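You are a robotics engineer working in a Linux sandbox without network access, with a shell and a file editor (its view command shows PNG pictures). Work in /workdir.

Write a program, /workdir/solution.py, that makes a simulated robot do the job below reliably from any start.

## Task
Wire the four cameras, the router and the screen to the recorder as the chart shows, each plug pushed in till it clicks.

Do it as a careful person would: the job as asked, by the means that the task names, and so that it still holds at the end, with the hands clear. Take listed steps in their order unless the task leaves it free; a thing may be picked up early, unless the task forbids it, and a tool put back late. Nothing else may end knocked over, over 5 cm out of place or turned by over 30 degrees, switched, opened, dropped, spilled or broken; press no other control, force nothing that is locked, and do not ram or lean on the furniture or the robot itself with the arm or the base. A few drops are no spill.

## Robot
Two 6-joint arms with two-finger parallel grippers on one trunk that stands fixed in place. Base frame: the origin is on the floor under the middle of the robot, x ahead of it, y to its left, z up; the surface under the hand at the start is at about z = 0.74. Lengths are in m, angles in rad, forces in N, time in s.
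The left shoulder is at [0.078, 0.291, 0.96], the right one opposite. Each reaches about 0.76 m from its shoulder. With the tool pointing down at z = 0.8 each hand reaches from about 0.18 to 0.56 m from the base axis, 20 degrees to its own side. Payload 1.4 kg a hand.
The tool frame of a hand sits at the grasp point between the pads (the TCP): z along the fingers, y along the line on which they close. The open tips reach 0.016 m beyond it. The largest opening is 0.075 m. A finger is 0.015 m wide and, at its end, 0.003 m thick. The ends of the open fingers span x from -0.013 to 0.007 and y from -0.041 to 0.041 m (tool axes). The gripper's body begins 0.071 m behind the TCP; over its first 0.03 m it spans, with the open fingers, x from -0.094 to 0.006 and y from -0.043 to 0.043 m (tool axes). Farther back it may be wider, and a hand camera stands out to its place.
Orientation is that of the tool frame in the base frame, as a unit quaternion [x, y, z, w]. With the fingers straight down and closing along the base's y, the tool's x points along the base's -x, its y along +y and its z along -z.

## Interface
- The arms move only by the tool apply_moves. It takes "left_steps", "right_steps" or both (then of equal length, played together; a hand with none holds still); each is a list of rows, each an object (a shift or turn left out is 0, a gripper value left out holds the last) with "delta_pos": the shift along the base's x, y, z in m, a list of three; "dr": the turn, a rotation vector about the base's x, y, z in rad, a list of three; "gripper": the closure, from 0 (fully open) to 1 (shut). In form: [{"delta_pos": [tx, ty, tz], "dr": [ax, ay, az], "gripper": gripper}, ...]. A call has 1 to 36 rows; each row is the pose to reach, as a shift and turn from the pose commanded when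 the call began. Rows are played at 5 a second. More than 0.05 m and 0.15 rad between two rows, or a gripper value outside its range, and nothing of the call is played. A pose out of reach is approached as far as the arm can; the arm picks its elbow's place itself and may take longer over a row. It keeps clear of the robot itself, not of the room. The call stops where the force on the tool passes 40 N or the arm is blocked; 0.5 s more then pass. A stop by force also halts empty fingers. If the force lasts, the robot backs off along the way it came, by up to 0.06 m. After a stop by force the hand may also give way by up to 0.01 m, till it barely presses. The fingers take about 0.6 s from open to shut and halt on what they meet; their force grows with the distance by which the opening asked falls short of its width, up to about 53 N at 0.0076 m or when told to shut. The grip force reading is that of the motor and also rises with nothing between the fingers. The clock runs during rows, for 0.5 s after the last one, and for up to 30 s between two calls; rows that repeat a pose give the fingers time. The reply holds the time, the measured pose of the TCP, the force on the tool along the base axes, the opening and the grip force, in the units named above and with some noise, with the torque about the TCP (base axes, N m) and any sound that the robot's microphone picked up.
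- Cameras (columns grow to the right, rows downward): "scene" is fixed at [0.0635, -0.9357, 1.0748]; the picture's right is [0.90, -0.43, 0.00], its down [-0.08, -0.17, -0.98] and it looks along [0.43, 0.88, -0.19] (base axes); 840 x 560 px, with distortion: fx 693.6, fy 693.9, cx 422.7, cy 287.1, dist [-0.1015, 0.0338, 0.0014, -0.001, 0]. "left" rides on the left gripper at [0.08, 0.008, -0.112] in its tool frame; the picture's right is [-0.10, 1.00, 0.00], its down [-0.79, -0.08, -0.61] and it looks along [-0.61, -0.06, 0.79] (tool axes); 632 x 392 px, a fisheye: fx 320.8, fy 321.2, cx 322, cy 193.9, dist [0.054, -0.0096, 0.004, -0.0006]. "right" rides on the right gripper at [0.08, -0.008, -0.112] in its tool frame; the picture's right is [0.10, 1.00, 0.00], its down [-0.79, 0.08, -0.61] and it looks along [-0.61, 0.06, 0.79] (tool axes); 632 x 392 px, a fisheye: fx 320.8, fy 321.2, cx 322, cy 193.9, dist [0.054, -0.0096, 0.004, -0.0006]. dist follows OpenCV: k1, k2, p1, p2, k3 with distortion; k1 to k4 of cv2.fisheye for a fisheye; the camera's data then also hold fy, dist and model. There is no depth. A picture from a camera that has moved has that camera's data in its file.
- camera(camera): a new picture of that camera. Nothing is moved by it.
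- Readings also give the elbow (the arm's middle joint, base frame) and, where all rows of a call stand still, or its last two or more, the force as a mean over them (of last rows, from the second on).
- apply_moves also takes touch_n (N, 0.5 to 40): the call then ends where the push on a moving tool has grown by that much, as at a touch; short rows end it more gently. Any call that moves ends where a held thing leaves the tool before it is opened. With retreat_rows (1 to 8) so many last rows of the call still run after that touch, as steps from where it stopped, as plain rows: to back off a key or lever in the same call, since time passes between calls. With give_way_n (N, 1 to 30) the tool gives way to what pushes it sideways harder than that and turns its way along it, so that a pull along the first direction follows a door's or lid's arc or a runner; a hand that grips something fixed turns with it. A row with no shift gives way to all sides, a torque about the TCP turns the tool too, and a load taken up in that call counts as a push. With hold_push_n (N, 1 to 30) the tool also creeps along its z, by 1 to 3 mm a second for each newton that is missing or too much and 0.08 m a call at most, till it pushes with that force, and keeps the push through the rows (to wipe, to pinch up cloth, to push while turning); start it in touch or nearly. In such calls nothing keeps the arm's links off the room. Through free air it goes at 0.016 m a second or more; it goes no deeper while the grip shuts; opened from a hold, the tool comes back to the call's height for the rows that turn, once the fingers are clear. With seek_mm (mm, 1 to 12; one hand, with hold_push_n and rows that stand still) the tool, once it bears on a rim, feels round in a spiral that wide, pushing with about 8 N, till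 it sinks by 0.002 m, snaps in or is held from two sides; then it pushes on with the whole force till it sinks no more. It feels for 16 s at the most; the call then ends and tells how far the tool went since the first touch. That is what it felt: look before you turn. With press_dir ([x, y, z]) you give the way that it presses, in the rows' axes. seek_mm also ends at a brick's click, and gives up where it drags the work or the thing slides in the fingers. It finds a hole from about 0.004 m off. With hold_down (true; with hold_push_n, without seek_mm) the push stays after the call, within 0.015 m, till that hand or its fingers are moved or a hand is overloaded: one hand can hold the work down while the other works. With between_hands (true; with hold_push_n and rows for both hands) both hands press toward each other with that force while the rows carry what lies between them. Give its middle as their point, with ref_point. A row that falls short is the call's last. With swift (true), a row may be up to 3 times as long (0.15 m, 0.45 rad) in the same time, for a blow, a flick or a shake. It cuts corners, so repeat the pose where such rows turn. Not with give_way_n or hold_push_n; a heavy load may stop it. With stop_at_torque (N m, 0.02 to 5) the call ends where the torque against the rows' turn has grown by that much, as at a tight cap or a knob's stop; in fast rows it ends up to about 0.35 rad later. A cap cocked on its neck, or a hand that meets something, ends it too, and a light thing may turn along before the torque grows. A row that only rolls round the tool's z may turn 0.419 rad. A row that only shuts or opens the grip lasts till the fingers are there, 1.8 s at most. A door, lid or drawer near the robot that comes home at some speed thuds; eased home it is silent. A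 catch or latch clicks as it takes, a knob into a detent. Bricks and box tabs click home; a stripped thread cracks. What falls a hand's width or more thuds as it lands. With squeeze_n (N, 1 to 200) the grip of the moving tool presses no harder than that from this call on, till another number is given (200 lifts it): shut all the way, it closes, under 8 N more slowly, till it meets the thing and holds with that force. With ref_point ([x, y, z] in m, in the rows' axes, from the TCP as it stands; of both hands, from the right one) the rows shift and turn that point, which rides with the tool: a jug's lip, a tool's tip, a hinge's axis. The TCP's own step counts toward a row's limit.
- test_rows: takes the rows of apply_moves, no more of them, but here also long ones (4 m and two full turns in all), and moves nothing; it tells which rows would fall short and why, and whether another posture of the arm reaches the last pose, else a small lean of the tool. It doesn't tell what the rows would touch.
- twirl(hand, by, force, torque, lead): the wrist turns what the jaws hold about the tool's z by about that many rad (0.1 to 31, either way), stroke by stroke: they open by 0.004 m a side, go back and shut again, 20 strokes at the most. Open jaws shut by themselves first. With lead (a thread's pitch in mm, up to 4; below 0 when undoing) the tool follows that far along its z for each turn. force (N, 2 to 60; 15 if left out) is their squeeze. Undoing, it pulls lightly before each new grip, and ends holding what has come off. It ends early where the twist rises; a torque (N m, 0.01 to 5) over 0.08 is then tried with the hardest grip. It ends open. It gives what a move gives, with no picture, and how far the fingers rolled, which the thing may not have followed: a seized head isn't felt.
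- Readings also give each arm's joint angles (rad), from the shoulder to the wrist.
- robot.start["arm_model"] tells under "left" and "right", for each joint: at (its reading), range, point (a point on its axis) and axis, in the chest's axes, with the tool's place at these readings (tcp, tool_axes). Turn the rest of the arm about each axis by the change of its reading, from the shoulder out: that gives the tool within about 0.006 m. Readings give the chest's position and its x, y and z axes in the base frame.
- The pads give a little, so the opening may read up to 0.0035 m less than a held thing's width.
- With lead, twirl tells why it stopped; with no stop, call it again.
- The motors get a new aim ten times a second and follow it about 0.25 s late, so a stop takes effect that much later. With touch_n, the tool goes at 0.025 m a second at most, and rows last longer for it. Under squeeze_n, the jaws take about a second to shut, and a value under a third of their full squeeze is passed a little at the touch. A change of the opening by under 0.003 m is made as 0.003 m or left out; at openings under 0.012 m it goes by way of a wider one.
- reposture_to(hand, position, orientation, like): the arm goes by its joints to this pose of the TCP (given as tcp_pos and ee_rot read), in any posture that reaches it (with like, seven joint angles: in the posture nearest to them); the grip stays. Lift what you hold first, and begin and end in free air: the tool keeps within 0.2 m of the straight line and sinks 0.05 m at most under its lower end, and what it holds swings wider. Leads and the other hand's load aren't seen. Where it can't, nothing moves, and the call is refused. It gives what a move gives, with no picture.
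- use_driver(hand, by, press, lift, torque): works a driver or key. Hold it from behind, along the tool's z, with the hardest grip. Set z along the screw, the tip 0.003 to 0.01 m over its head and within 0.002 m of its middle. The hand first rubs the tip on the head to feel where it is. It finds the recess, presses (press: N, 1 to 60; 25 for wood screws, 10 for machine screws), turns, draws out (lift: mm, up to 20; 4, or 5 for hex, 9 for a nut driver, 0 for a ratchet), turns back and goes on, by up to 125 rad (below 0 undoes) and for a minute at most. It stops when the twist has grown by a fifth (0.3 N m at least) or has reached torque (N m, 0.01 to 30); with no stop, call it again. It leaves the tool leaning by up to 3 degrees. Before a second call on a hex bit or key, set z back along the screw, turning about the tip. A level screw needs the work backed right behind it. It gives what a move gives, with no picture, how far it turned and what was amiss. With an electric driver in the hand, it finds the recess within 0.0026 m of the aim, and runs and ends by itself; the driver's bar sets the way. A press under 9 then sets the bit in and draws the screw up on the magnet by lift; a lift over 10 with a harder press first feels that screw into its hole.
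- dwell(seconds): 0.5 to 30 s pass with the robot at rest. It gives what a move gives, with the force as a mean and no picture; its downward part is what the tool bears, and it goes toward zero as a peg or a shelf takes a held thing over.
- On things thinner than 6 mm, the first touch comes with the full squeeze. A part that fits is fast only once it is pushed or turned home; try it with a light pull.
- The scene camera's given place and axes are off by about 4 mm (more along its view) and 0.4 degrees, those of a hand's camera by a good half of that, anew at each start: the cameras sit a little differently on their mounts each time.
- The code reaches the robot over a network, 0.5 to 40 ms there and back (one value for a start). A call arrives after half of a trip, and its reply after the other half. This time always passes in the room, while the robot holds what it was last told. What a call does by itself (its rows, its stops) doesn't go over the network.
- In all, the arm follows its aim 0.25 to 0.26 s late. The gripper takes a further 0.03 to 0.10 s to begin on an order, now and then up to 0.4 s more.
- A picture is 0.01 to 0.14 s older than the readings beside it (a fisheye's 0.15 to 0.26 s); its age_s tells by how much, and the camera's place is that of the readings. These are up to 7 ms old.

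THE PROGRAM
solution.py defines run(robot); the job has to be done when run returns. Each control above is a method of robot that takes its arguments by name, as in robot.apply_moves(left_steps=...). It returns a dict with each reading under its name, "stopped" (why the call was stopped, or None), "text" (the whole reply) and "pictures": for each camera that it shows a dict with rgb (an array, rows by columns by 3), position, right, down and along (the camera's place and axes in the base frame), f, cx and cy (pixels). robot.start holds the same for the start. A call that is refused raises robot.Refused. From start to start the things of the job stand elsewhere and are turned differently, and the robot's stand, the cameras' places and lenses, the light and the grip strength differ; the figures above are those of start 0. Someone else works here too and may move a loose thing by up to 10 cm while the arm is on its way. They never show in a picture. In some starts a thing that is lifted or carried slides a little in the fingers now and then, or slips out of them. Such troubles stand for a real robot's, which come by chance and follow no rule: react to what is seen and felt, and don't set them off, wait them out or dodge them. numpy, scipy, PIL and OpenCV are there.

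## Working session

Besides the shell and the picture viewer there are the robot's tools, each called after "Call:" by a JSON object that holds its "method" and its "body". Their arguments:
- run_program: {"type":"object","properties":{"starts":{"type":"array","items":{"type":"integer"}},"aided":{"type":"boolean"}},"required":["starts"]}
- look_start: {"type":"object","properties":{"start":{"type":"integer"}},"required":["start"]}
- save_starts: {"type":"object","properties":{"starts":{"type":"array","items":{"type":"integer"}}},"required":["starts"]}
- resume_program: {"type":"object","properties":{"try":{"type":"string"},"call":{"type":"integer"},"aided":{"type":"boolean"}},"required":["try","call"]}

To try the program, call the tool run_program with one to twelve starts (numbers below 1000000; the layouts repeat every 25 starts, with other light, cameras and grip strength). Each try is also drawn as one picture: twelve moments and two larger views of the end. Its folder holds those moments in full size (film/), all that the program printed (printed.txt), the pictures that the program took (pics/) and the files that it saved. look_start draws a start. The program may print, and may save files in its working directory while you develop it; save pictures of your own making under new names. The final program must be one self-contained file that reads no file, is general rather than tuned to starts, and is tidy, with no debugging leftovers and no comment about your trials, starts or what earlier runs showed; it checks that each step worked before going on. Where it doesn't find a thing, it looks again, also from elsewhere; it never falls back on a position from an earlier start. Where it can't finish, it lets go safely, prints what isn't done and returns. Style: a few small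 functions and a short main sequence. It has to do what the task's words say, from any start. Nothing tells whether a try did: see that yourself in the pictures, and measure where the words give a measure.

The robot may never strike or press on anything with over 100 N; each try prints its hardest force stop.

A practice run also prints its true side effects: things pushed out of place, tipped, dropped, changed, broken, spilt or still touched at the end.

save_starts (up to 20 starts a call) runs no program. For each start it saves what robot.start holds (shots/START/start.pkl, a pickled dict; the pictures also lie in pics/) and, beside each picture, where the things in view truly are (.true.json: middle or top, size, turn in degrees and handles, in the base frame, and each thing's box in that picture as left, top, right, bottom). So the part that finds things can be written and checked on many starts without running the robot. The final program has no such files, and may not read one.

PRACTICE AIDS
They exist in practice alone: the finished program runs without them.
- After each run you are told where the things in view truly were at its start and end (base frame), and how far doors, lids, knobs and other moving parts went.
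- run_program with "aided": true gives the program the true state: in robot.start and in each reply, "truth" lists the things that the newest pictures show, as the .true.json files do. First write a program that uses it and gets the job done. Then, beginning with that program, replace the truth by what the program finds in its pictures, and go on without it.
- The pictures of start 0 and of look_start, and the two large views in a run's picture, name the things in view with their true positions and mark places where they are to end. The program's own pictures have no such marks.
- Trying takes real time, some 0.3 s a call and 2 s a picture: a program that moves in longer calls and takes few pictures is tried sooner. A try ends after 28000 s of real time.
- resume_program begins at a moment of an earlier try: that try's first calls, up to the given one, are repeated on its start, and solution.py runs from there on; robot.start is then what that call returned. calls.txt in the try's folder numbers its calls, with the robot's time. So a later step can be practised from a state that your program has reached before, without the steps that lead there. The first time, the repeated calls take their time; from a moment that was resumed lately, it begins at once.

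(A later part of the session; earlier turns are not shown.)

```bash
cd /workdir && wc -l src/*.py && cat src/10_geometry.py src/20_view.py
```

```text
  114 src/10_geometry.py
  164 src/20_view.py
  153 src/30_model.py
  224 src/40_plugs.py
  121 src/45_held.py
  253 src/50_arm.py
  268 src/60_pick.py
  156 src/70_insert.py
   72 src/80_main.py
 1525 total
"""Wire four cameras, a router and a screen to a recorder.

Everything is planned in the bench frame: its origin lies on the table under the middle of the
recorder's front, x points into the devices, y to the left and z up.  Each arm learns where it
truly is in that frame from the labels and sockets that its hand camera sees.
"""
from collections import Counter
from dataclasses import dataclass
from functools import cached_property, lru_cache
from itertools import combinations, product

import cv2
import numpy as np
from scipy.spatial.transform import Rotation

# The chart: the colour of each lead, and the two sockets that it joins.  MONITOR is the screen's own socket.
CHART = {"white": ("ROUTER", "NET"), "black": ("MONITOR", "SCREEN"), "blue": ("GATE", "1"),
         "red": ("4", "JETTY"), "yellow": ("2", "YARD"), "green": ("PORCH", "3")}

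# The row of devices: y of each socket, all at one height in the plane x = 0.
SOCKET_Y = {"YARD": .3650, "GATE": .2899, "ROUTER": .2019, "NET": .1150, "1": .0690, "2": .0230,
            "3": -.0229, "4": -.0689, "SCREEN": -.1149, "MONITOR": -.2077, "JETTY": -.3094, "PORCH": -.3842}
SOCKET_Z = .045
WIDE_OPEN = .075


# ---------------------------------------------------------------- geometry

def turn(vector):
    return cv2.Rodrigues(np.asarray(vector, float))[0]


def turn_vector(matrix):
    return Rotation.from_matrix(matrix).as_rotvec()


def unit(v):
    return v / (np.linalg.norm(v, axis=-1, keepdims=True) + 1e-12)


def wrap(angle):
    return (angle + np.pi) % (2 * np.pi) - np.pi


def flat(spots, z):
    """Points at this height, from x and y given as complex numbers."""
    return np.stack([spots.real, spots.imag, np.full(np.shape(spots), z)], axis=-1)


class Pose:
    """A rigid placement: position p and rotation matrix R."""

    def __init__(self, p=(0, 0, 0), R=np.eye(3)):
        self.p, self.R = np.array(p, float), R

    def __mul__(self, other):
        return Pose(self.p + self.R @ other.p, self.R @ other.R)

    def __call__(self, points):
        return np.asarray(points) @ self.R.T + self.p

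    def inverse(self):
        return Pose(-self.p @ self.R, self.R.T)

    def shifted(self, x=0., y=0., z=0.):
        return Pose(self.p + (x, y, z), self.R)

    def nudged(self, step):
        """This pose after a shift and a turn (six numbers) in its own axes."""
        return self * Pose(step[:3], turn(step[3:]))

    def step_to(self, other):
        between = self.inverse() * other
        return np.r_[between.p, turn_vector(between.R)]

    @property
    def heading(self):
        return np.arctan2(self.R[1, 0], self.R[0, 0])


def level(p, yaw=0.):
    return Pose(p, turn([0, 0, yaw]))


def tool_pose(p, yaw, tilt):
    """The fingers point down, then swing forward by tilt; forward is the direction yaw."""
    return Pose(p, turn([0, 0, yaw]) @ turn([0, np.pi - tilt, 0]))


def tool_yaw(tool):
    return np.arctan2(-tool.R[0, 1], tool.R[1, 1])


def slopes(function, x, h=1e-5):
    """The value of a vector function and its Jacobian."""
    value = function(x)
    return value, np.stack([(function(x + h * e) - value) / h for e in np.eye(len(x))], axis=1)


def robust_fit(misfit, x, information, rounds=6):
    """Minimise misfit (in standard deviations) with a Gaussian prior about zero; outliers fade."""
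    for k in range(rounds):
        e, J = slopes(misfit, x)
        scale = max(2., 1.5 * np.median(abs(e))) if k < rounds - 2 else 2.
        w = 1 / (1 + (e / scale) ** 2)
        known = J.T @ (J * w[:, None]) + information
        x = x - np.linalg.solve(known, J.T @ (w * e) + information @ x)
    return x, np.linalg.inv(known)


def peak_offset(a, b, c):
    return (a - c) / (2 * (a - 2 * b + c) - 1e-9)


# ---------------------------------------------------------------- pictures

def finger_corners(side, opening):
    """Corners of a hull round one finger (side is 1 or -1), in the tool frame."""
    hull = np.array([(.006, 0, .016), (.006, .003, .016), (-.003, 0, .016), (-.003, .003, .016),
                     (.003, 0, -.071), (.003, .026, -.056), (.003, .026, -.068), (-.07, 0, -.071)])
    return (hull + (0, opening / 2, 0)) * (1, side, 1)


class View:
    """A picture of a hand camera with its lens and its place in the bench frame."""

    def __init__(self, picture, pose, mount, opening):
        self.rgb = picture["rgb"]
        self.focal = np.array([picture["f"], picture["fy"]])
        self.centre = np.array([picture["cx"], picture["cy"]])
        self.lens = np.array(picture["dist"], float)
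        self.pose, self.mount, self.opening = pose, mount, opening
        self.marks, self.likenesses = [], {}

    def pixels(self, points, pose=None):
        pose = pose or self.pose
        v = (np.asarray(points) - pose.p) @ pose.R
        r = np.hypot(v[..., 0], v[..., 1]) + 1e-12
        a = np.arctan2(r, v[..., 2])
        bent = a * np.polyval(np.r_[self.lens[::-1], 1], a * a)
        return v[..., :2] * (bent / r)[..., None] * self.focal + self.centre

    def rays(self, pixels):
        v = (np.asarray(pixels) - self.centre) / self.focal
        a = bent = np.linalg.norm(v, axis=-1, keepdims=True) + 1e-12
        for _ in range(4):
            a = bent / np.polyval(np.r_[self.lens[::-1], 1], a * a)
        return np.concatenate([v / bent * np.sin(a), np.cos(a)], axis=-1) @ self.pose.R.T

    def at_height(self, pixels, z):
        rays = self.rays(pixels)
        return self.pose.p + rays * (z - self.pose.p[2]) / np.minimum(rays[..., 2:], -1e-3)

    def shows_empty(self, socket):
        return any(np.allclose(mark, (0, SOCKET_Y[socket], SOCKET_Z)) for mark in self.marks)

    @cached_property
    def grey(self):
        return cv2.cvtColor(self.rgb, cv2.COLOR_RGB2GRAY).astype(np.float32)

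    @cached_property
    def smooth(self):
        return cv2.GaussianBlur(self.rgb.astype(np.float32), (0, 0), .7)

    @cached_property
    def shades(self):
        return np.log(self.smooth + 10)

    @cached_property
    def clear(self):
        """1 where the camera looks past its own gripper, else 0."""
        mask = np.ones(self.rgb.shape[:2], np.uint8)
        body = [(x, y, z) for x in (-.094, -.04, .006) for y in np.linspace(-.046, .046, 5) for z in (-.069, -.11)]
        for part in (finger_corners(1, self.opening), finger_corners(-1, self.opening), body):
            cv2.fillConvexPoly(mask, cv2.convexHull(self.pixels(part, self.mount).round().astype(np.int32)), 0)
        return cv2.erode(mask, np.ones((7, 7), np.uint8)).astype(np.float32)


def sample(image, pixels):
    """The image's values at these pixels; zero outside it."""
    where = np.asarray(pixels, np.float32)
    values = cv2.remap(image, where.reshape(len(where), -1, 2), None, cv2.INTER_LINEAR)
    return values.reshape(where.shape[:-1] + image.shape[2:])


# ---------------------------------------------------------------- the fronts of the devices

# Print on the fronts: text, y and z of its middle, width and height (mm); light ink 1, dark ink -1.
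PRINT = [("YARD", 365.6, 65.05, 40, 10.6, -1), ("GATE", 290.1, 65.1, 40, 10.6, -1),
         ("ROUTER", 201.8, 65, 40, 7, -1), ("NET", 114.8, 65.2, 33, 11.6, 1), ("1", 68.9, 65.1, 8.5, 11.6, 1),
         ("2", 23.5, 65.15, 8.5, 11.6, 1), ("3", -22.6, 64.75, 8.7, 11.6, 1), ("4", -69.1, 64.75, 9.3, 11.6, 1),
         ("SCREEN", -114.4, 65.1, 40, 7, 1), ("SCREEN", -207.35, 65, 40, 7, 1),
         ("JETTY", -309.15, 65, 40, 9, -1), ("PORCH", -384, 65.05, 40, 8, -1), ("4", 43.3, 15.9, 7, 8.7, 1),
         ("CAMERA", 9, 16.2, 54.5, 8.7, 1), ("RECORDER", -57.9, 16.1, 71, 8.7, 1)]
# The typeface: blank before, width of and blank after each letter, in thousandths of its size.
LETTERS = dict(A=(25, 672, 25), C=(41, 651, 30), D=(67, 613, 42), E=(67, 561, 39), G=(41, 681, 56),
               H=(67, 588, 67), J=(15, 475, 66), M=(67, 699, 67), N=(67, 588, 67), O=(41, 695, 42),
               P=(67, 566, 34), R=(67, 635, 20), S=(29, 599, 39), T=(11, 589, 11), U=(60, 601, 61),
               Y=(17, 633, 17))
DOTS = 8  # dots per millimetre in the drawings of the marks


def draw_letter(letter):
    sheet = np.zeros((160, 160), np.uint8)
    cv2.putText(sheet, letter, (20, 110), cv2.FONT_HERSHEY_SIMPLEX, 3.4, 255, 15)
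    if letter == "1":
        cv2.line(sheet, (38, 110), (76, 110), 255, 13)
    x, y, w, h = cv2.boundingRect(sheet)
    return sheet[y:y + h, x:x + w] / 255


def draw_word(text, width, height):
    ends = np.cumsum([LETTERS.get(letter, (40, 476, 40)) for letter in text]).reshape(-1, 3)[:, :2]
    ends = ((ends - ends.min()) / np.ptp(ends) * width * DOTS).round().astype(int)
    sheet = np.zeros((int(height * DOTS), ends.max()))
    for letter, (a, b) in zip(text, ends):
        sheet[:, a:b] = cv2.resize(draw_letter(letter), (b - a, len(sheet)), interpolation=cv2.INTER_AREA)
    return sheet


def draw_socket(name):
    width, height = (15.2, 5.8) if name in CHART["black"] else (13, 9.3)
    rim, hole = (-.3, -1) if name in ("YARD", "GATE", "ROUTER", "JETTY", "PORCH") else (.8, -.3)
    return np.pad(np.full((int(height * DOTS), int(width * DOTS)), float(hole)), 7, constant_values=rim)


def with_margin(sheet):
    spare = [int(np.ceil(n / DOTS / 2 + 2)) * 2 * DOTS - n for n in sheet.shape]
    return np.pad(sheet, [(n // 2, n - n // 2) for n in spare]).astype(np.float32)


@lru_cache(None)
def front_marks():
    """Every label and socket, as its place in the bench frame and a drawing of it."""
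    words = [((.0003, y / 1000, z / 1000), ink * draw_word(text, w, h)) for text, y, z, w, h, ink in PRINT]
    sockets = [((0, y, SOCKET_Z), draw_socket(name)) for name, y in SOCKET_Y.items()]
    return [(np.array(place), with_margin(sheet)) for place, sheet in words + sockets]


def match_mark(view, place, drawing, reach, grain):
    """Where on the front plane the view shows this mark, within reach (mm across and up), or None."""
    half = np.array(drawing.shape) / DOTS / 2000
    probe = view.pixels(place + [(0, 0, 0), (0, .001, 0), (0, 0, .001)])
    blur = np.linalg.norm(np.linalg.inv((probe[1:] - probe[0]).T), axis=1)
    if reach[0] < 20:
        area = [(0, a * half[1], b * half[0]) for a in np.linspace(-1, 1, 7) for b in (-1, 1)]
        if blur.max() > 2.6 or sample(view.clear, view.pixels(place + area)).min() < .5:
            return None
    blur = np.minimum(blur, 2) * DOTS * .9
    wanted = cv2.GaussianBlur(drawing, (0, 0), sigmaX=blur[0], sigmaY=blur[1], borderType=cv2.BORDER_REPLICATE)
    wanted = cv2.resize(wanted, None, fx=1 / DOTS / grain, fy=1 / DOTS / grain, interpolation=cv2.INTER_AREA)
    spare = (np.array(reach) / grain).astype(int)
    y, z = np.meshgrid(*[((n - 1) / 2 - np.arange(n)) * grain / 1000 for n in wanted.shape[::-1] + 2 * spare])
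    seen = sample(view.grey, view.pixels(place + np.dstack([0 * y, y, z])))
    score = cv2.matchTemplate(seen, wanted, cv2.TM_CCOEFF_NORMED)
    _, best, _, (i, j) = cv2.minMaxLoc(score)
    if best < .65 or not (0 < i < 2 * spare[0] and 0 < j < 2 * spare[1]):
        return None
    at = np.array([i + peak_offset(*score[j, i - 1:i + 2]), j + peak_offset(*score[j - 1:j + 2, i])])
    return place + np.r_[0, (spare - at) * grain / 1000]


def match_marks(view, reach, grain):
    """Marks that the view shows and that agree with one another: their places and their pixels."""
    pairs = [(place, match_mark(view, place, drawing, reach, grain)) for place, drawing in front_marks()]
    pairs = np.array([pair for pair in pairs if pair[1] is not None]).reshape(-1, 2, 3)
    if reach[0] > 5:
        a, b = (pairs[..., 1] + 1j * pairs[..., 2]).T
        agreed = np.zeros(len(a), bool)
        for i, j in combinations(range(len(a)), 2):
            stretch = (b[i] - b[j]) / (a[i] - a[j])
            near = abs(b[i] + stretch * (a - a[i]) - b) < .005
            if abs(stretch - 1) < .2 and near.sum() > agreed.sum():
                agreed = near
        pairs = pairs[agreed]
    return pairs[:, 0], view.pixels(pairs[:, 1])
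```

```bash
cd /workdir && cat src/30_model.py src/40_plugs.py
```

```text
# ---------------------------------------------------------------- where an arm truly is

JOINTS = [0, 1, 3, 4, 5, 6]  # the readings that belong to moving joints


class ArmModel:
    """Kinematics of one arm and a running estimate of how the true arm departs from its readings."""

    OFFSET, BENCH, MOUNT, SAG, PLAY = slice(0, 6), slice(6, 12), slice(12, 18), 18, slice(19, 25)
    PLAY_SPREAD = np.array([.003, .002, .003, .004, .004, .004])
    WAIST = Pose((.08, 0, .65))  # where the stand bends under a push
    STAND_EDGE = .151, .854      # x and z of the stand's upper front edge
    # Balls round the hand (middle in the tool frame, radius) that the robot keeps off itself.
    BALLS = np.array([(.086, 0, -.124, .026), (0, .035, 0, .026), (0, -.035, 0, .026),
                      (-.013, .04, -.056, .04), (-.013, -.04, -.056, .04), (-.07, 0, -.08, .055)])

    def __init__(self, start, side):
        model, picture = start["arm_model"][side], start["pictures"][side]
        chest = np.array(start["chest position"])
        self.rest = np.array(model["at"])[JOINTS]
        self.limits = np.array(model["range"])[JOINTS].T
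        self.points = np.array(model["point"])[JOINTS] + chest
        self.axes = unit(np.array(model["axis"])[JOINTS])
        self.rest_tool = Pose(chest + model["tcp"], turn(turn_vector(np.array(model["tool_axes"]).T)))
        camera = np.array([picture[axis] for axis in ("right", "down", "along")]).T
        self.q = np.array(start[side + "_joint angles"])[JOINTS]
        self.given_mount = self.read_tool(self.q).inverse() * Pose(picture["position"], turn(turn_vector(camera)))
        self.sway = Pose()
        self.state = np.zeros(25)
        self.state[self.OFFSET] = 0, .004, .012, 0, 0, 0
        self.state[self.BENCH] = .5, -.05, .74, 0, 0, 0
        self.state[self.SAG] = .04
        spread = np.r_[.008, .008, .012, .06, .03, .06, .1, .15, .006, .003, .003, .04,
                       [.0015] * 3, [.003] * 3, .02, self.PLAY_SPREAD]
        self.doubt = np.diag(spread ** 2)

    def links(self, q):
        """How each link has moved from rest at these joint angles."""
        moved, result = Pose(), []
        for point, axis, angle in zip(self.points, self.axes, q - self.rest):
            R = turn(axis * angle)
            moved = moved * Pose(point - R @ point, R)
            result.append(moved)
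        return result

    def read_tool(self, q):
        """The tool in the base frame, as the robot itself reckons it."""
        return self.links(q)[-1] * self.rest_tool

    def bench(self, state=None):
        return self.sway.nudged((self.state if state is None else state)[self.BENCH])

    def mount(self, state=None):
        return self.given_mount.nudged((self.state if state is None else state)[self.MOUNT])

    def true_angles(self, q, state):
        angles = q + state[self.OFFSET] + state[self.PLAY]
        angles[1] += state[self.SAG] * (.26 * np.sin(q[1]) + .25 * np.sin(q[1] + q[2]) - .35)
        return angles

    def tool(self, q, state=None):
        """The true tool in the bench frame."""
        state = self.state if state is None else state
        return self.bench(state).inverse() * self.read_tool(self.true_angles(q, state))

    def camera(self, state=None):
        return self.tool(self.q, state) * self.mount(state)

    def solve(self, tool, q=None):
        """Joint readings that put the true tool at this pose, or None."""
        goal = self.bench() * tool
        if q is None:
            out = goal.p - self.points[0]
            bearing = np.arctan2(out[1], out[0])
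            q = np.array([bearing, .7, 1.5, .5, 1.57, wrap(bearing - tool_yaw(goal))])
            q[[0, 5]] *= self.axes[0, 2]
        for _ in range(25):
            links = self.links(self.true_angles(q, self.state))
            now = links[-1] * self.rest_tool
            miss = np.r_[goal.p - now.p, cv2.Rodrigues(goal.R @ now.R.T)[0].ravel()]
            if abs(miss).max() < 3e-5:
                return q
            axes = np.array([link.R @ axis for link, axis in zip(links, self.axes)])
            arms = now.p - np.array([link(point) for link, point in zip(links, self.points)])
            J = np.vstack([np.cross(axes, arms).T, axes.T])
            step = np.linalg.solve(J.T @ J + 1e-6 * np.eye(6), J.T @ miss)
            q = q + step * min(1, .4 / abs(step).max())
        return None

    def body_gap(self, q):
        """How far the hand is from the stand and from its own upper arm."""
        links = self.links(q)
        balls = (links[-1] * self.rest_tool)(self.BALLS[:, :3])
        upper_arm = links[1](np.linspace(*self.points[1:3], 14))
        to_arm = np.linalg.norm(balls[:, None] - upper_arm, axis=2).min(axis=1) - .037
        to_stand = np.linalg.norm(np.maximum(balls[:, ::2] - self.STAND_EDGE, 0), axis=1)
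        return (np.minimum(to_arm, to_stand) - self.BALLS[:, 3]).min()

    def leeway(self, q):
        """How far (rad) these angles are from a joint limit, a straight elbow and the robot's body."""
        if q is None:
            return -1.
        return min((q - self.limits[0]).min(), (self.limits[1] - q).min(), q[2] - .45, 10 * self.body_gap(q))

    def moved_to(self, q, lean):
        """Take new readings and the stand's backward lean; what was known of a joint's play fades as it turns."""
        self.sway = self.WAIST * Pose(R=turn([0, lean, 0])) * self.WAIST.inverse()
        keep = np.ones(25)
        keep[self.PLAY] = .97 * np.exp(-abs(q - self.q) / .1)
        self.q, self.state = q, self.state * keep
        self.doubt = self.doubt * np.outer(keep, keep)
        self.doubt[self.PLAY, self.PLAY] += np.diag(self.PLAY_SPREAD ** 2 * (1 - keep[self.PLAY] ** 2))

    def learn(self, view, first=None):
        """Place the view by the marks in it and improve the estimate; first holds rough matches, if any."""
        expected = self.camera()
        _, H = slopes(lambda state: expected.step_to(self.camera(state)), self.state)
        spread = H @ self.doubt @ H.T
        prior, step = np.linalg.inv(spread), np.zeros(6)
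        stages = [(None, None, 2.)] * (first is not None) + [((10, 10), .5, .5), ((2, 2), .25, .15)]
        for reach, grain, noise in stages:
            places, pixels = match_marks(view, reach, grain) if reach else first
            if len(places) < 2:
                view.pose = expected
                return
            step, left = robust_fit(lambda s: (view.pixels(places, expected.nudged(s)) - pixels).ravel() / noise,
                                    step, prior, 6 if reach else 12)
            view.pose = expected.nudged(step)
        marks = places[np.linalg.norm(view.pixels(places) - pixels, axis=1) < .7]
        if len(marks) < 2 or (len(marks) < 6 and step @ prior @ step > 40):
            view.pose = expected
            return
        gain = self.doubt @ H.T @ prior
        self.doubt = self.doubt - gain @ (spread - left) @ gain.T
        for _ in range(3):
            self.state = self.state + gain @ (step - expected.step_to(self.camera()))
        view.mount, view.marks = self.mount(), marks

    def find_bench(self, view):
        """Search the whole view for the row of devices; tell whether it was found."""
        saved = self.state.copy(), self.doubt.copy()
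        trials = []
        for distance in np.arange(.40, .63, .03):
            self.state[self.BENCH.start] = distance
            view.pose = self.camera()
            trials.append((match_marks(view, (220, 50), 1), distance))
        first, self.state[self.BENCH.start] = max(trials, key=lambda trial: len(trial[0][0]))
        self.learn(view, first)
        if len(view.marks) < 8:
            self.state, self.doubt = saved
        return len(view.marks) >= 8


# ---------------------------------------------------------------- plugs in pictures

@dataclass(frozen=True)
class Shape:
    """A plug about the middle of its body: x toward the nose, y across its wide face."""
    half: tuple          # half length, width and height of the body
    corner: float        # radius of the body's edges
    boot: tuple          # length of the conical boot, its radius at the body and at the cord
    nose: float          # length of the metal nose
    nose_top: float      # half its height


NETWORK_PLUG = Shape((.014, .008, .0065), .002, (.012, .0051, .003), .013, .004)
SCREEN_PLUG = Shape((.014, .010, .0065), .002, (.012, .0051, .003), .010, .0023)
LYING_Z = .0065  # height of the middle of a plug that lies flat


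def shape_of(colour):
    return SCREEN_PLUG if colour == "black" else NETWORK_PLUG


def outline(shape, eye):
    """Points on a plug's outline as seen from eye, their outward normals, and which lie on the boot."""
    core = np.array(shape.half) - shape.corner
    points, normals = [], []
    for along, (i, j) in enumerate([(1, 2), (0, 2), (0, 1)]):
        for a, b in product((-1, 1), repeat=2):
            if (a * eye[i] > core[i]) != (b * eye[j] > core[j]):
                edge = np.zeros((int(core[along] / .0006) + 1, 3))
                edge[:, along], edge[:, i], edge[:, j] = np.linspace(-1, 1, len(edge)), a, b
                normal = unit(np.cross(np.eye(3)[along], edge[0] * core - eye))
                normal *= np.sign(normal @ (edge[0] * core))
                points.append(edge * core + shape.corner * normal)
                normals.append(np.tile(normal, (len(edge), 1)))
    body = sum(map(len, points))
    share = np.linspace(.1, .95, 10)[:, None]
    spine = (-shape.half[0] - share * shape.boot[0]) * (1, 0, 0)
    for side in (-1, 1):
        normal = side * unit(np.cross((1, 0, 0), eye))
        points.append(spine + (shape.boot[1] + share * (shape.boot[2] - shape.boot[1])) * normal)
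        normals.append(np.tile(normal, (len(share), 1)))
    points, normals = np.vstack(points), np.vstack(normals)
    boot = np.arange(len(points)) >= body
    beside_body = ((points - eye) @ normals[:body].T).max(axis=1) > shape.corner + .001
    shown = ~boot | beside_body
    return points[shown], normals[shown], boot[shown]


def before_stem(eye, points):
    """Which of these points are seen against the plug's own boot or nose."""
    stem = np.array([(-.0165, .0045), (-.02, .004), (-.024, .0035), (.0185, .006), (.0215, .006)])
    offsets = np.cross(unit(points - eye)[:, None], stem[:, :1] * (1, 0, 0) - eye)
    return (np.linalg.norm(offsets, axis=2) < stem[:, 1]).any(axis=1)


def wood_colour(view):
    """The colour of the bare table in this view."""
    spots = [(x, y, 0) for x in np.arange(-.3, -.02, .01) for y in np.arange(-.45, .45, .01)]
    pixels = view.pixels(spots)
    colours = sample(view.smooth, pixels)[sample(view.clear, pixels) > .5]
    return np.median(colours, axis=0) if len(colours) > 20 else np.array([190., 160, 120])


def paleness(r, g, b):
    """How far each pixel is on the way from the yellowish wood around it (0) to grey (1)."""
    pale = (b - g) / .3
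    wood = ((abs(pale) < .45) & (abs(r - g) < .15) & (g > -.8)).astype(np.float32)
    around = [cv2.blur(cv2.blur(layer, (41, 41)), (41, 41)) for layer in (pale * wood, wood)]
    return pale - around[0] / (around[1] + .02)


def likeness(view, colour):
    """For each pixel, from 0 to 1, how much it looks like a lead of this colour."""
    if colour not in view.likenesses:
        wood = np.log(wood_colour(view) + 10).astype(np.float32)
        r, g, b = np.moveaxis(view.shades - wood, 2, 0)
        tint = wood[0] - wood[2]
        margins = {"blue": lambda: [(b - r - tint - .35) / .3, (b - g - .6 * tint - .1) / .2],
                   "green": lambda: [(g - r - .4 * tint - .2) / .25, (g - b + .6 * tint - .2) / .2],
                   "red": lambda: [(r - g - .5) / .3],
                   "yellow": lambda: [(g - b - .38) / .3, 1.8 - abs(r - g - .05) / .2, (g + 1) / .3],
                   "white": lambda: [(paleness(r, g, b) - .28) / .25, (b + .4) / .2, (r + .7) / .2, (.3 - r + g) / .1],
                   "black": lambda: [(-r - .9) / .4, (-g - .8) / .4, (-b - .55) / .4, 2 - abs(r - g + .3 * tint) / .2]}
        view.likenesses[colour] = np.clip(.5 + np.min(margins[colour](), axis=0), 0, 1).astype(np.float32)
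    return view.likenesses[colour]


def find_edges(view, colour, pose, reach):
    """For points on the plug's expected outline, the nearby edges in the picture."""
    points, normals, _ = outline(shape_of(colour), pose.inverse()(view.pose.p))
    at = view.pixels(pose(points))
    out = unit(view.pixels(pose(points + 1e-4 * normals)) - at)
    offsets = np.arange(-reach - 2, reach + 2.1, .5)
    line = at[:, None] + offsets[:, None] * out[:, None]
    colours, like = sample(view.smooth, line), sample(likeness(view, colour), line)
    contrast = np.linalg.norm(colours[:, 6:-2] - colours[:, 2:-6], axis=2)
    drop = np.clip(like[:, :-8] - like[:, 8:], 0, 1)
    rows = np.arange(len(points))
    best = np.clip((contrast * np.minimum(drop, .4)).argmax(axis=1), 1, contrast.shape[1] - 2)
    before, peak, after = (contrast[rows, best + k] for k in (-1, 0, 1))
    found = at + (offsets[best + 4] + .5 * np.clip(peak_offset(before, peak, after), -1, 1))[:, None] * out
    shown = sample(view.clear, at) > .5
    good = shown & (drop[rows, best] > .25) & (peak > 8) & (peak >= np.maximum(before, after))
    return points[good], found[good], out[good], shown.sum()


def fit_plug(views, colour, about, spread, reaches):
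    """Fit the plug's outline to the views, near the pose about with this spread in its own axes.

    Returns its pose and the share of the outline that was found.
    """
    step, prior = np.zeros(6), np.diag(np.array(spread) ** -2.)
    for reach in reaches:
        edges = [(view, *find_edges(view, colour, about.nudged(step), reach)) for view in views]

        def misfit(s):
            trial = about.nudged(s)
            return np.concatenate([((view.pixels(trial(points)) - found) * out).sum(axis=1)
                                   for view, points, found, out, _ in edges])

        if len(misfit(step)) < 8:
            return about, 0.
        step, _ = robust_fit(lambda s: misfit(s) / (.2 + .15 * reach), step, prior, 4)
    return about.nudged(step), (abs(misfit(step)) < 1).sum() / sum(edge[-1] for edge in edges)


def nose_contrast(view, shape, pose, shifts):
    """From 0 to 1, how much the metal nose, whatever it mirrors, stands out from what is beside it."""
    spine = np.array([(shape.half[0] + share * shape.nose, 0, .002) for share in (.55, .7, .85)])
    aside = .0105 * unit(np.cross((1, 0, 0), pose.inverse()(view.pose.p)))
    metal, *beside = (sample(view.shades, view.pixels(pose(spine + k * aside)) + shifts[:, None]) for k in (0, -1, 1))
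    step = np.linalg.norm(beside - metal, axis=3).min(axis=0)
    return (step ** 2 / (step ** 2 + .02)).mean(axis=1)


def outline_contrast(view, colour, pose, shifts):
    """How well the colour fills the plug's outline, and no more, for each shift of it in the picture."""
    shape, eye = shape_of(colour), pose.inverse()(view.pose.p)
    points, normals, boot = outline(shape, eye)
    cord = [(-shape.half[0] - back, 0, 0) for back in (.004, .009, .014, .017, .02, .023)]
    ahead = [(shape.half[0] + front, 0, 0) for front in (.018, .021, .024)]
    inner, outer, behind, before = (sample(likeness(view, colour), view.pixels(pose(p)) + shifts[:, None])
                                    for p in (points - .0015 * normals, points + .002 * normals, cord, ahead))
    fill = inner - np.where(before_stem(eye, points + .002 * normals) & ~boot, .15, .9) * outer
    return .55 * fill[:, ~boot].mean(axis=1) + .18 * fill[:, boot].sum(axis=1) / max(boot.sum(), 1) \
        + .17 * behind.mean(axis=1) - .12 * before.mean(axis=1) + .12 * nose_contrast(view, shape, pose, shifts)


@dataclass
class Sighting:
    pose: Pose
    quality: float
    view: View

    @property
    def lying(self):
        return level(self.pose.p, self.pose.heading)


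def best_fills(view, colour, spot, yaws, steps):
    """For a plug that lies near this spot, and for each yaw: how well it can fit, and where."""
    scale = np.linalg.norm(spot - view.pose.p) / view.focal[0]
    shifts = np.array(list(product(steps / scale, repeat=2)))
    scores = np.array([outline_contrast(view, colour, level(spot, yaw), shifts) for yaw in yaws])
    return scores.max(axis=1), view.at_height(view.pixels(spot) + shifts[scores.argmax(axis=1)], LYING_Z)


def sight(view, colour, spot, yaw):
    """Fit a plug that lies about so."""
    yaws = yaw + np.linspace(-.16, .16, 5)
    scores, places = best_fills(view, colour, spot, yaws, np.linspace(-.004, .004, 9))
    guess = level(places[scores.argmax()], yaws[scores.argmax()])
    pose, found = fit_plug([view], colour, guess, (.005, .005, .0003, .05, .02, .2), (3, 2))
    return Sighting(pose, (found + outline_contrast(view, colour, pose, np.zeros((1, 2)))[0]) / 2, view)


def spot_plugs(view, colour, near=None):
    """Loose plugs of this colour that the view shows on the table, the clearest first."""
    mask = (likeness(view, colour) * view.clear > .5).astype(np.uint8)
    thickness = cv2.distanceTransform(np.pad(cv2.medianBlur(mask, 3), 1), cv2.DIST_L2, 5)[1:-1, 1:-1]
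    rows, columns = np.nonzero((thickness > 2.9) & (thickness >= cv2.dilate(thickness, np.ones((7, 7)))))
    spots = view.at_height(np.c_[columns, rows], LYING_Z)
    scale = np.linalg.norm(spots - view.pose.p, axis=1) / view.focal[0]
    radius = thickness[rows, columns] * scale
    likely = (radius > .0042) & (radius < .015) & (spots[:, 0] < -.005) & (spots[:, 0] > -.4) & (scale < .0015)
    if near is not None:
        likely &= np.linalg.norm(spots - near, axis=1) < .035
    yaws = np.linspace(-np.pi, np.pi, 24, endpoint=False)
    tried, sightings = [], []
    for spot in spots[likely][np.argsort(-radius[likely])]:
        if len(tried) > 11 or any(np.linalg.norm(spot - other) < .012 for other in tried):
            continue
        tried.append(spot)
        scores, places = best_fills(view, colour, spot, yaws, np.linspace(-.009, .009, 11))
        for i in (scores.argmax(), max((scores.argmax() + np.arange(11, 14)) % 24, key=lambda i: scores[i])):
            if scores[i] > max(.45, scores.max() - .15):
                sightings.append(sight(view, colour, places[i], yaws[i]))
    return distinct([s for s in sightings if s.quality > .55 and s.pose.p[0] < -.005])


def distinct(sightings):
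    kept = []
    for sighting in sorted(sightings, key=lambda s: -s.quality):
        if all(np.linalg.norm(sighting.pose.p - other.pose.p) > .014 for other in kept):
            kept.append(sighting)
    return kept


def cord_places(sighting, colour):
    """Places along the first stretch of a lying plug's cord, in the plug's level frame."""
    view, plug = sighting.view, sighting.lying
    at, heading, places = -.026, 0., []
    for _ in range(8):
        bends = np.linspace(-.4, .4, 17)
        rays = at - np.outer(np.exp(1j * (heading + bends)), np.linspace(.003, .021, 7))
        like = sample(likeness(view, colour), view.pixels(plug(flat(rays, -.003)))).mean(axis=1)
        if like.max() < .4:
            break
        heading += np.average(bends, weights=np.exp(15 * like - 3 * abs(bends)))
        at -= .012 * np.exp(1j * heading)
        places.append(level(flat(at, -.003), heading))
    return places
```

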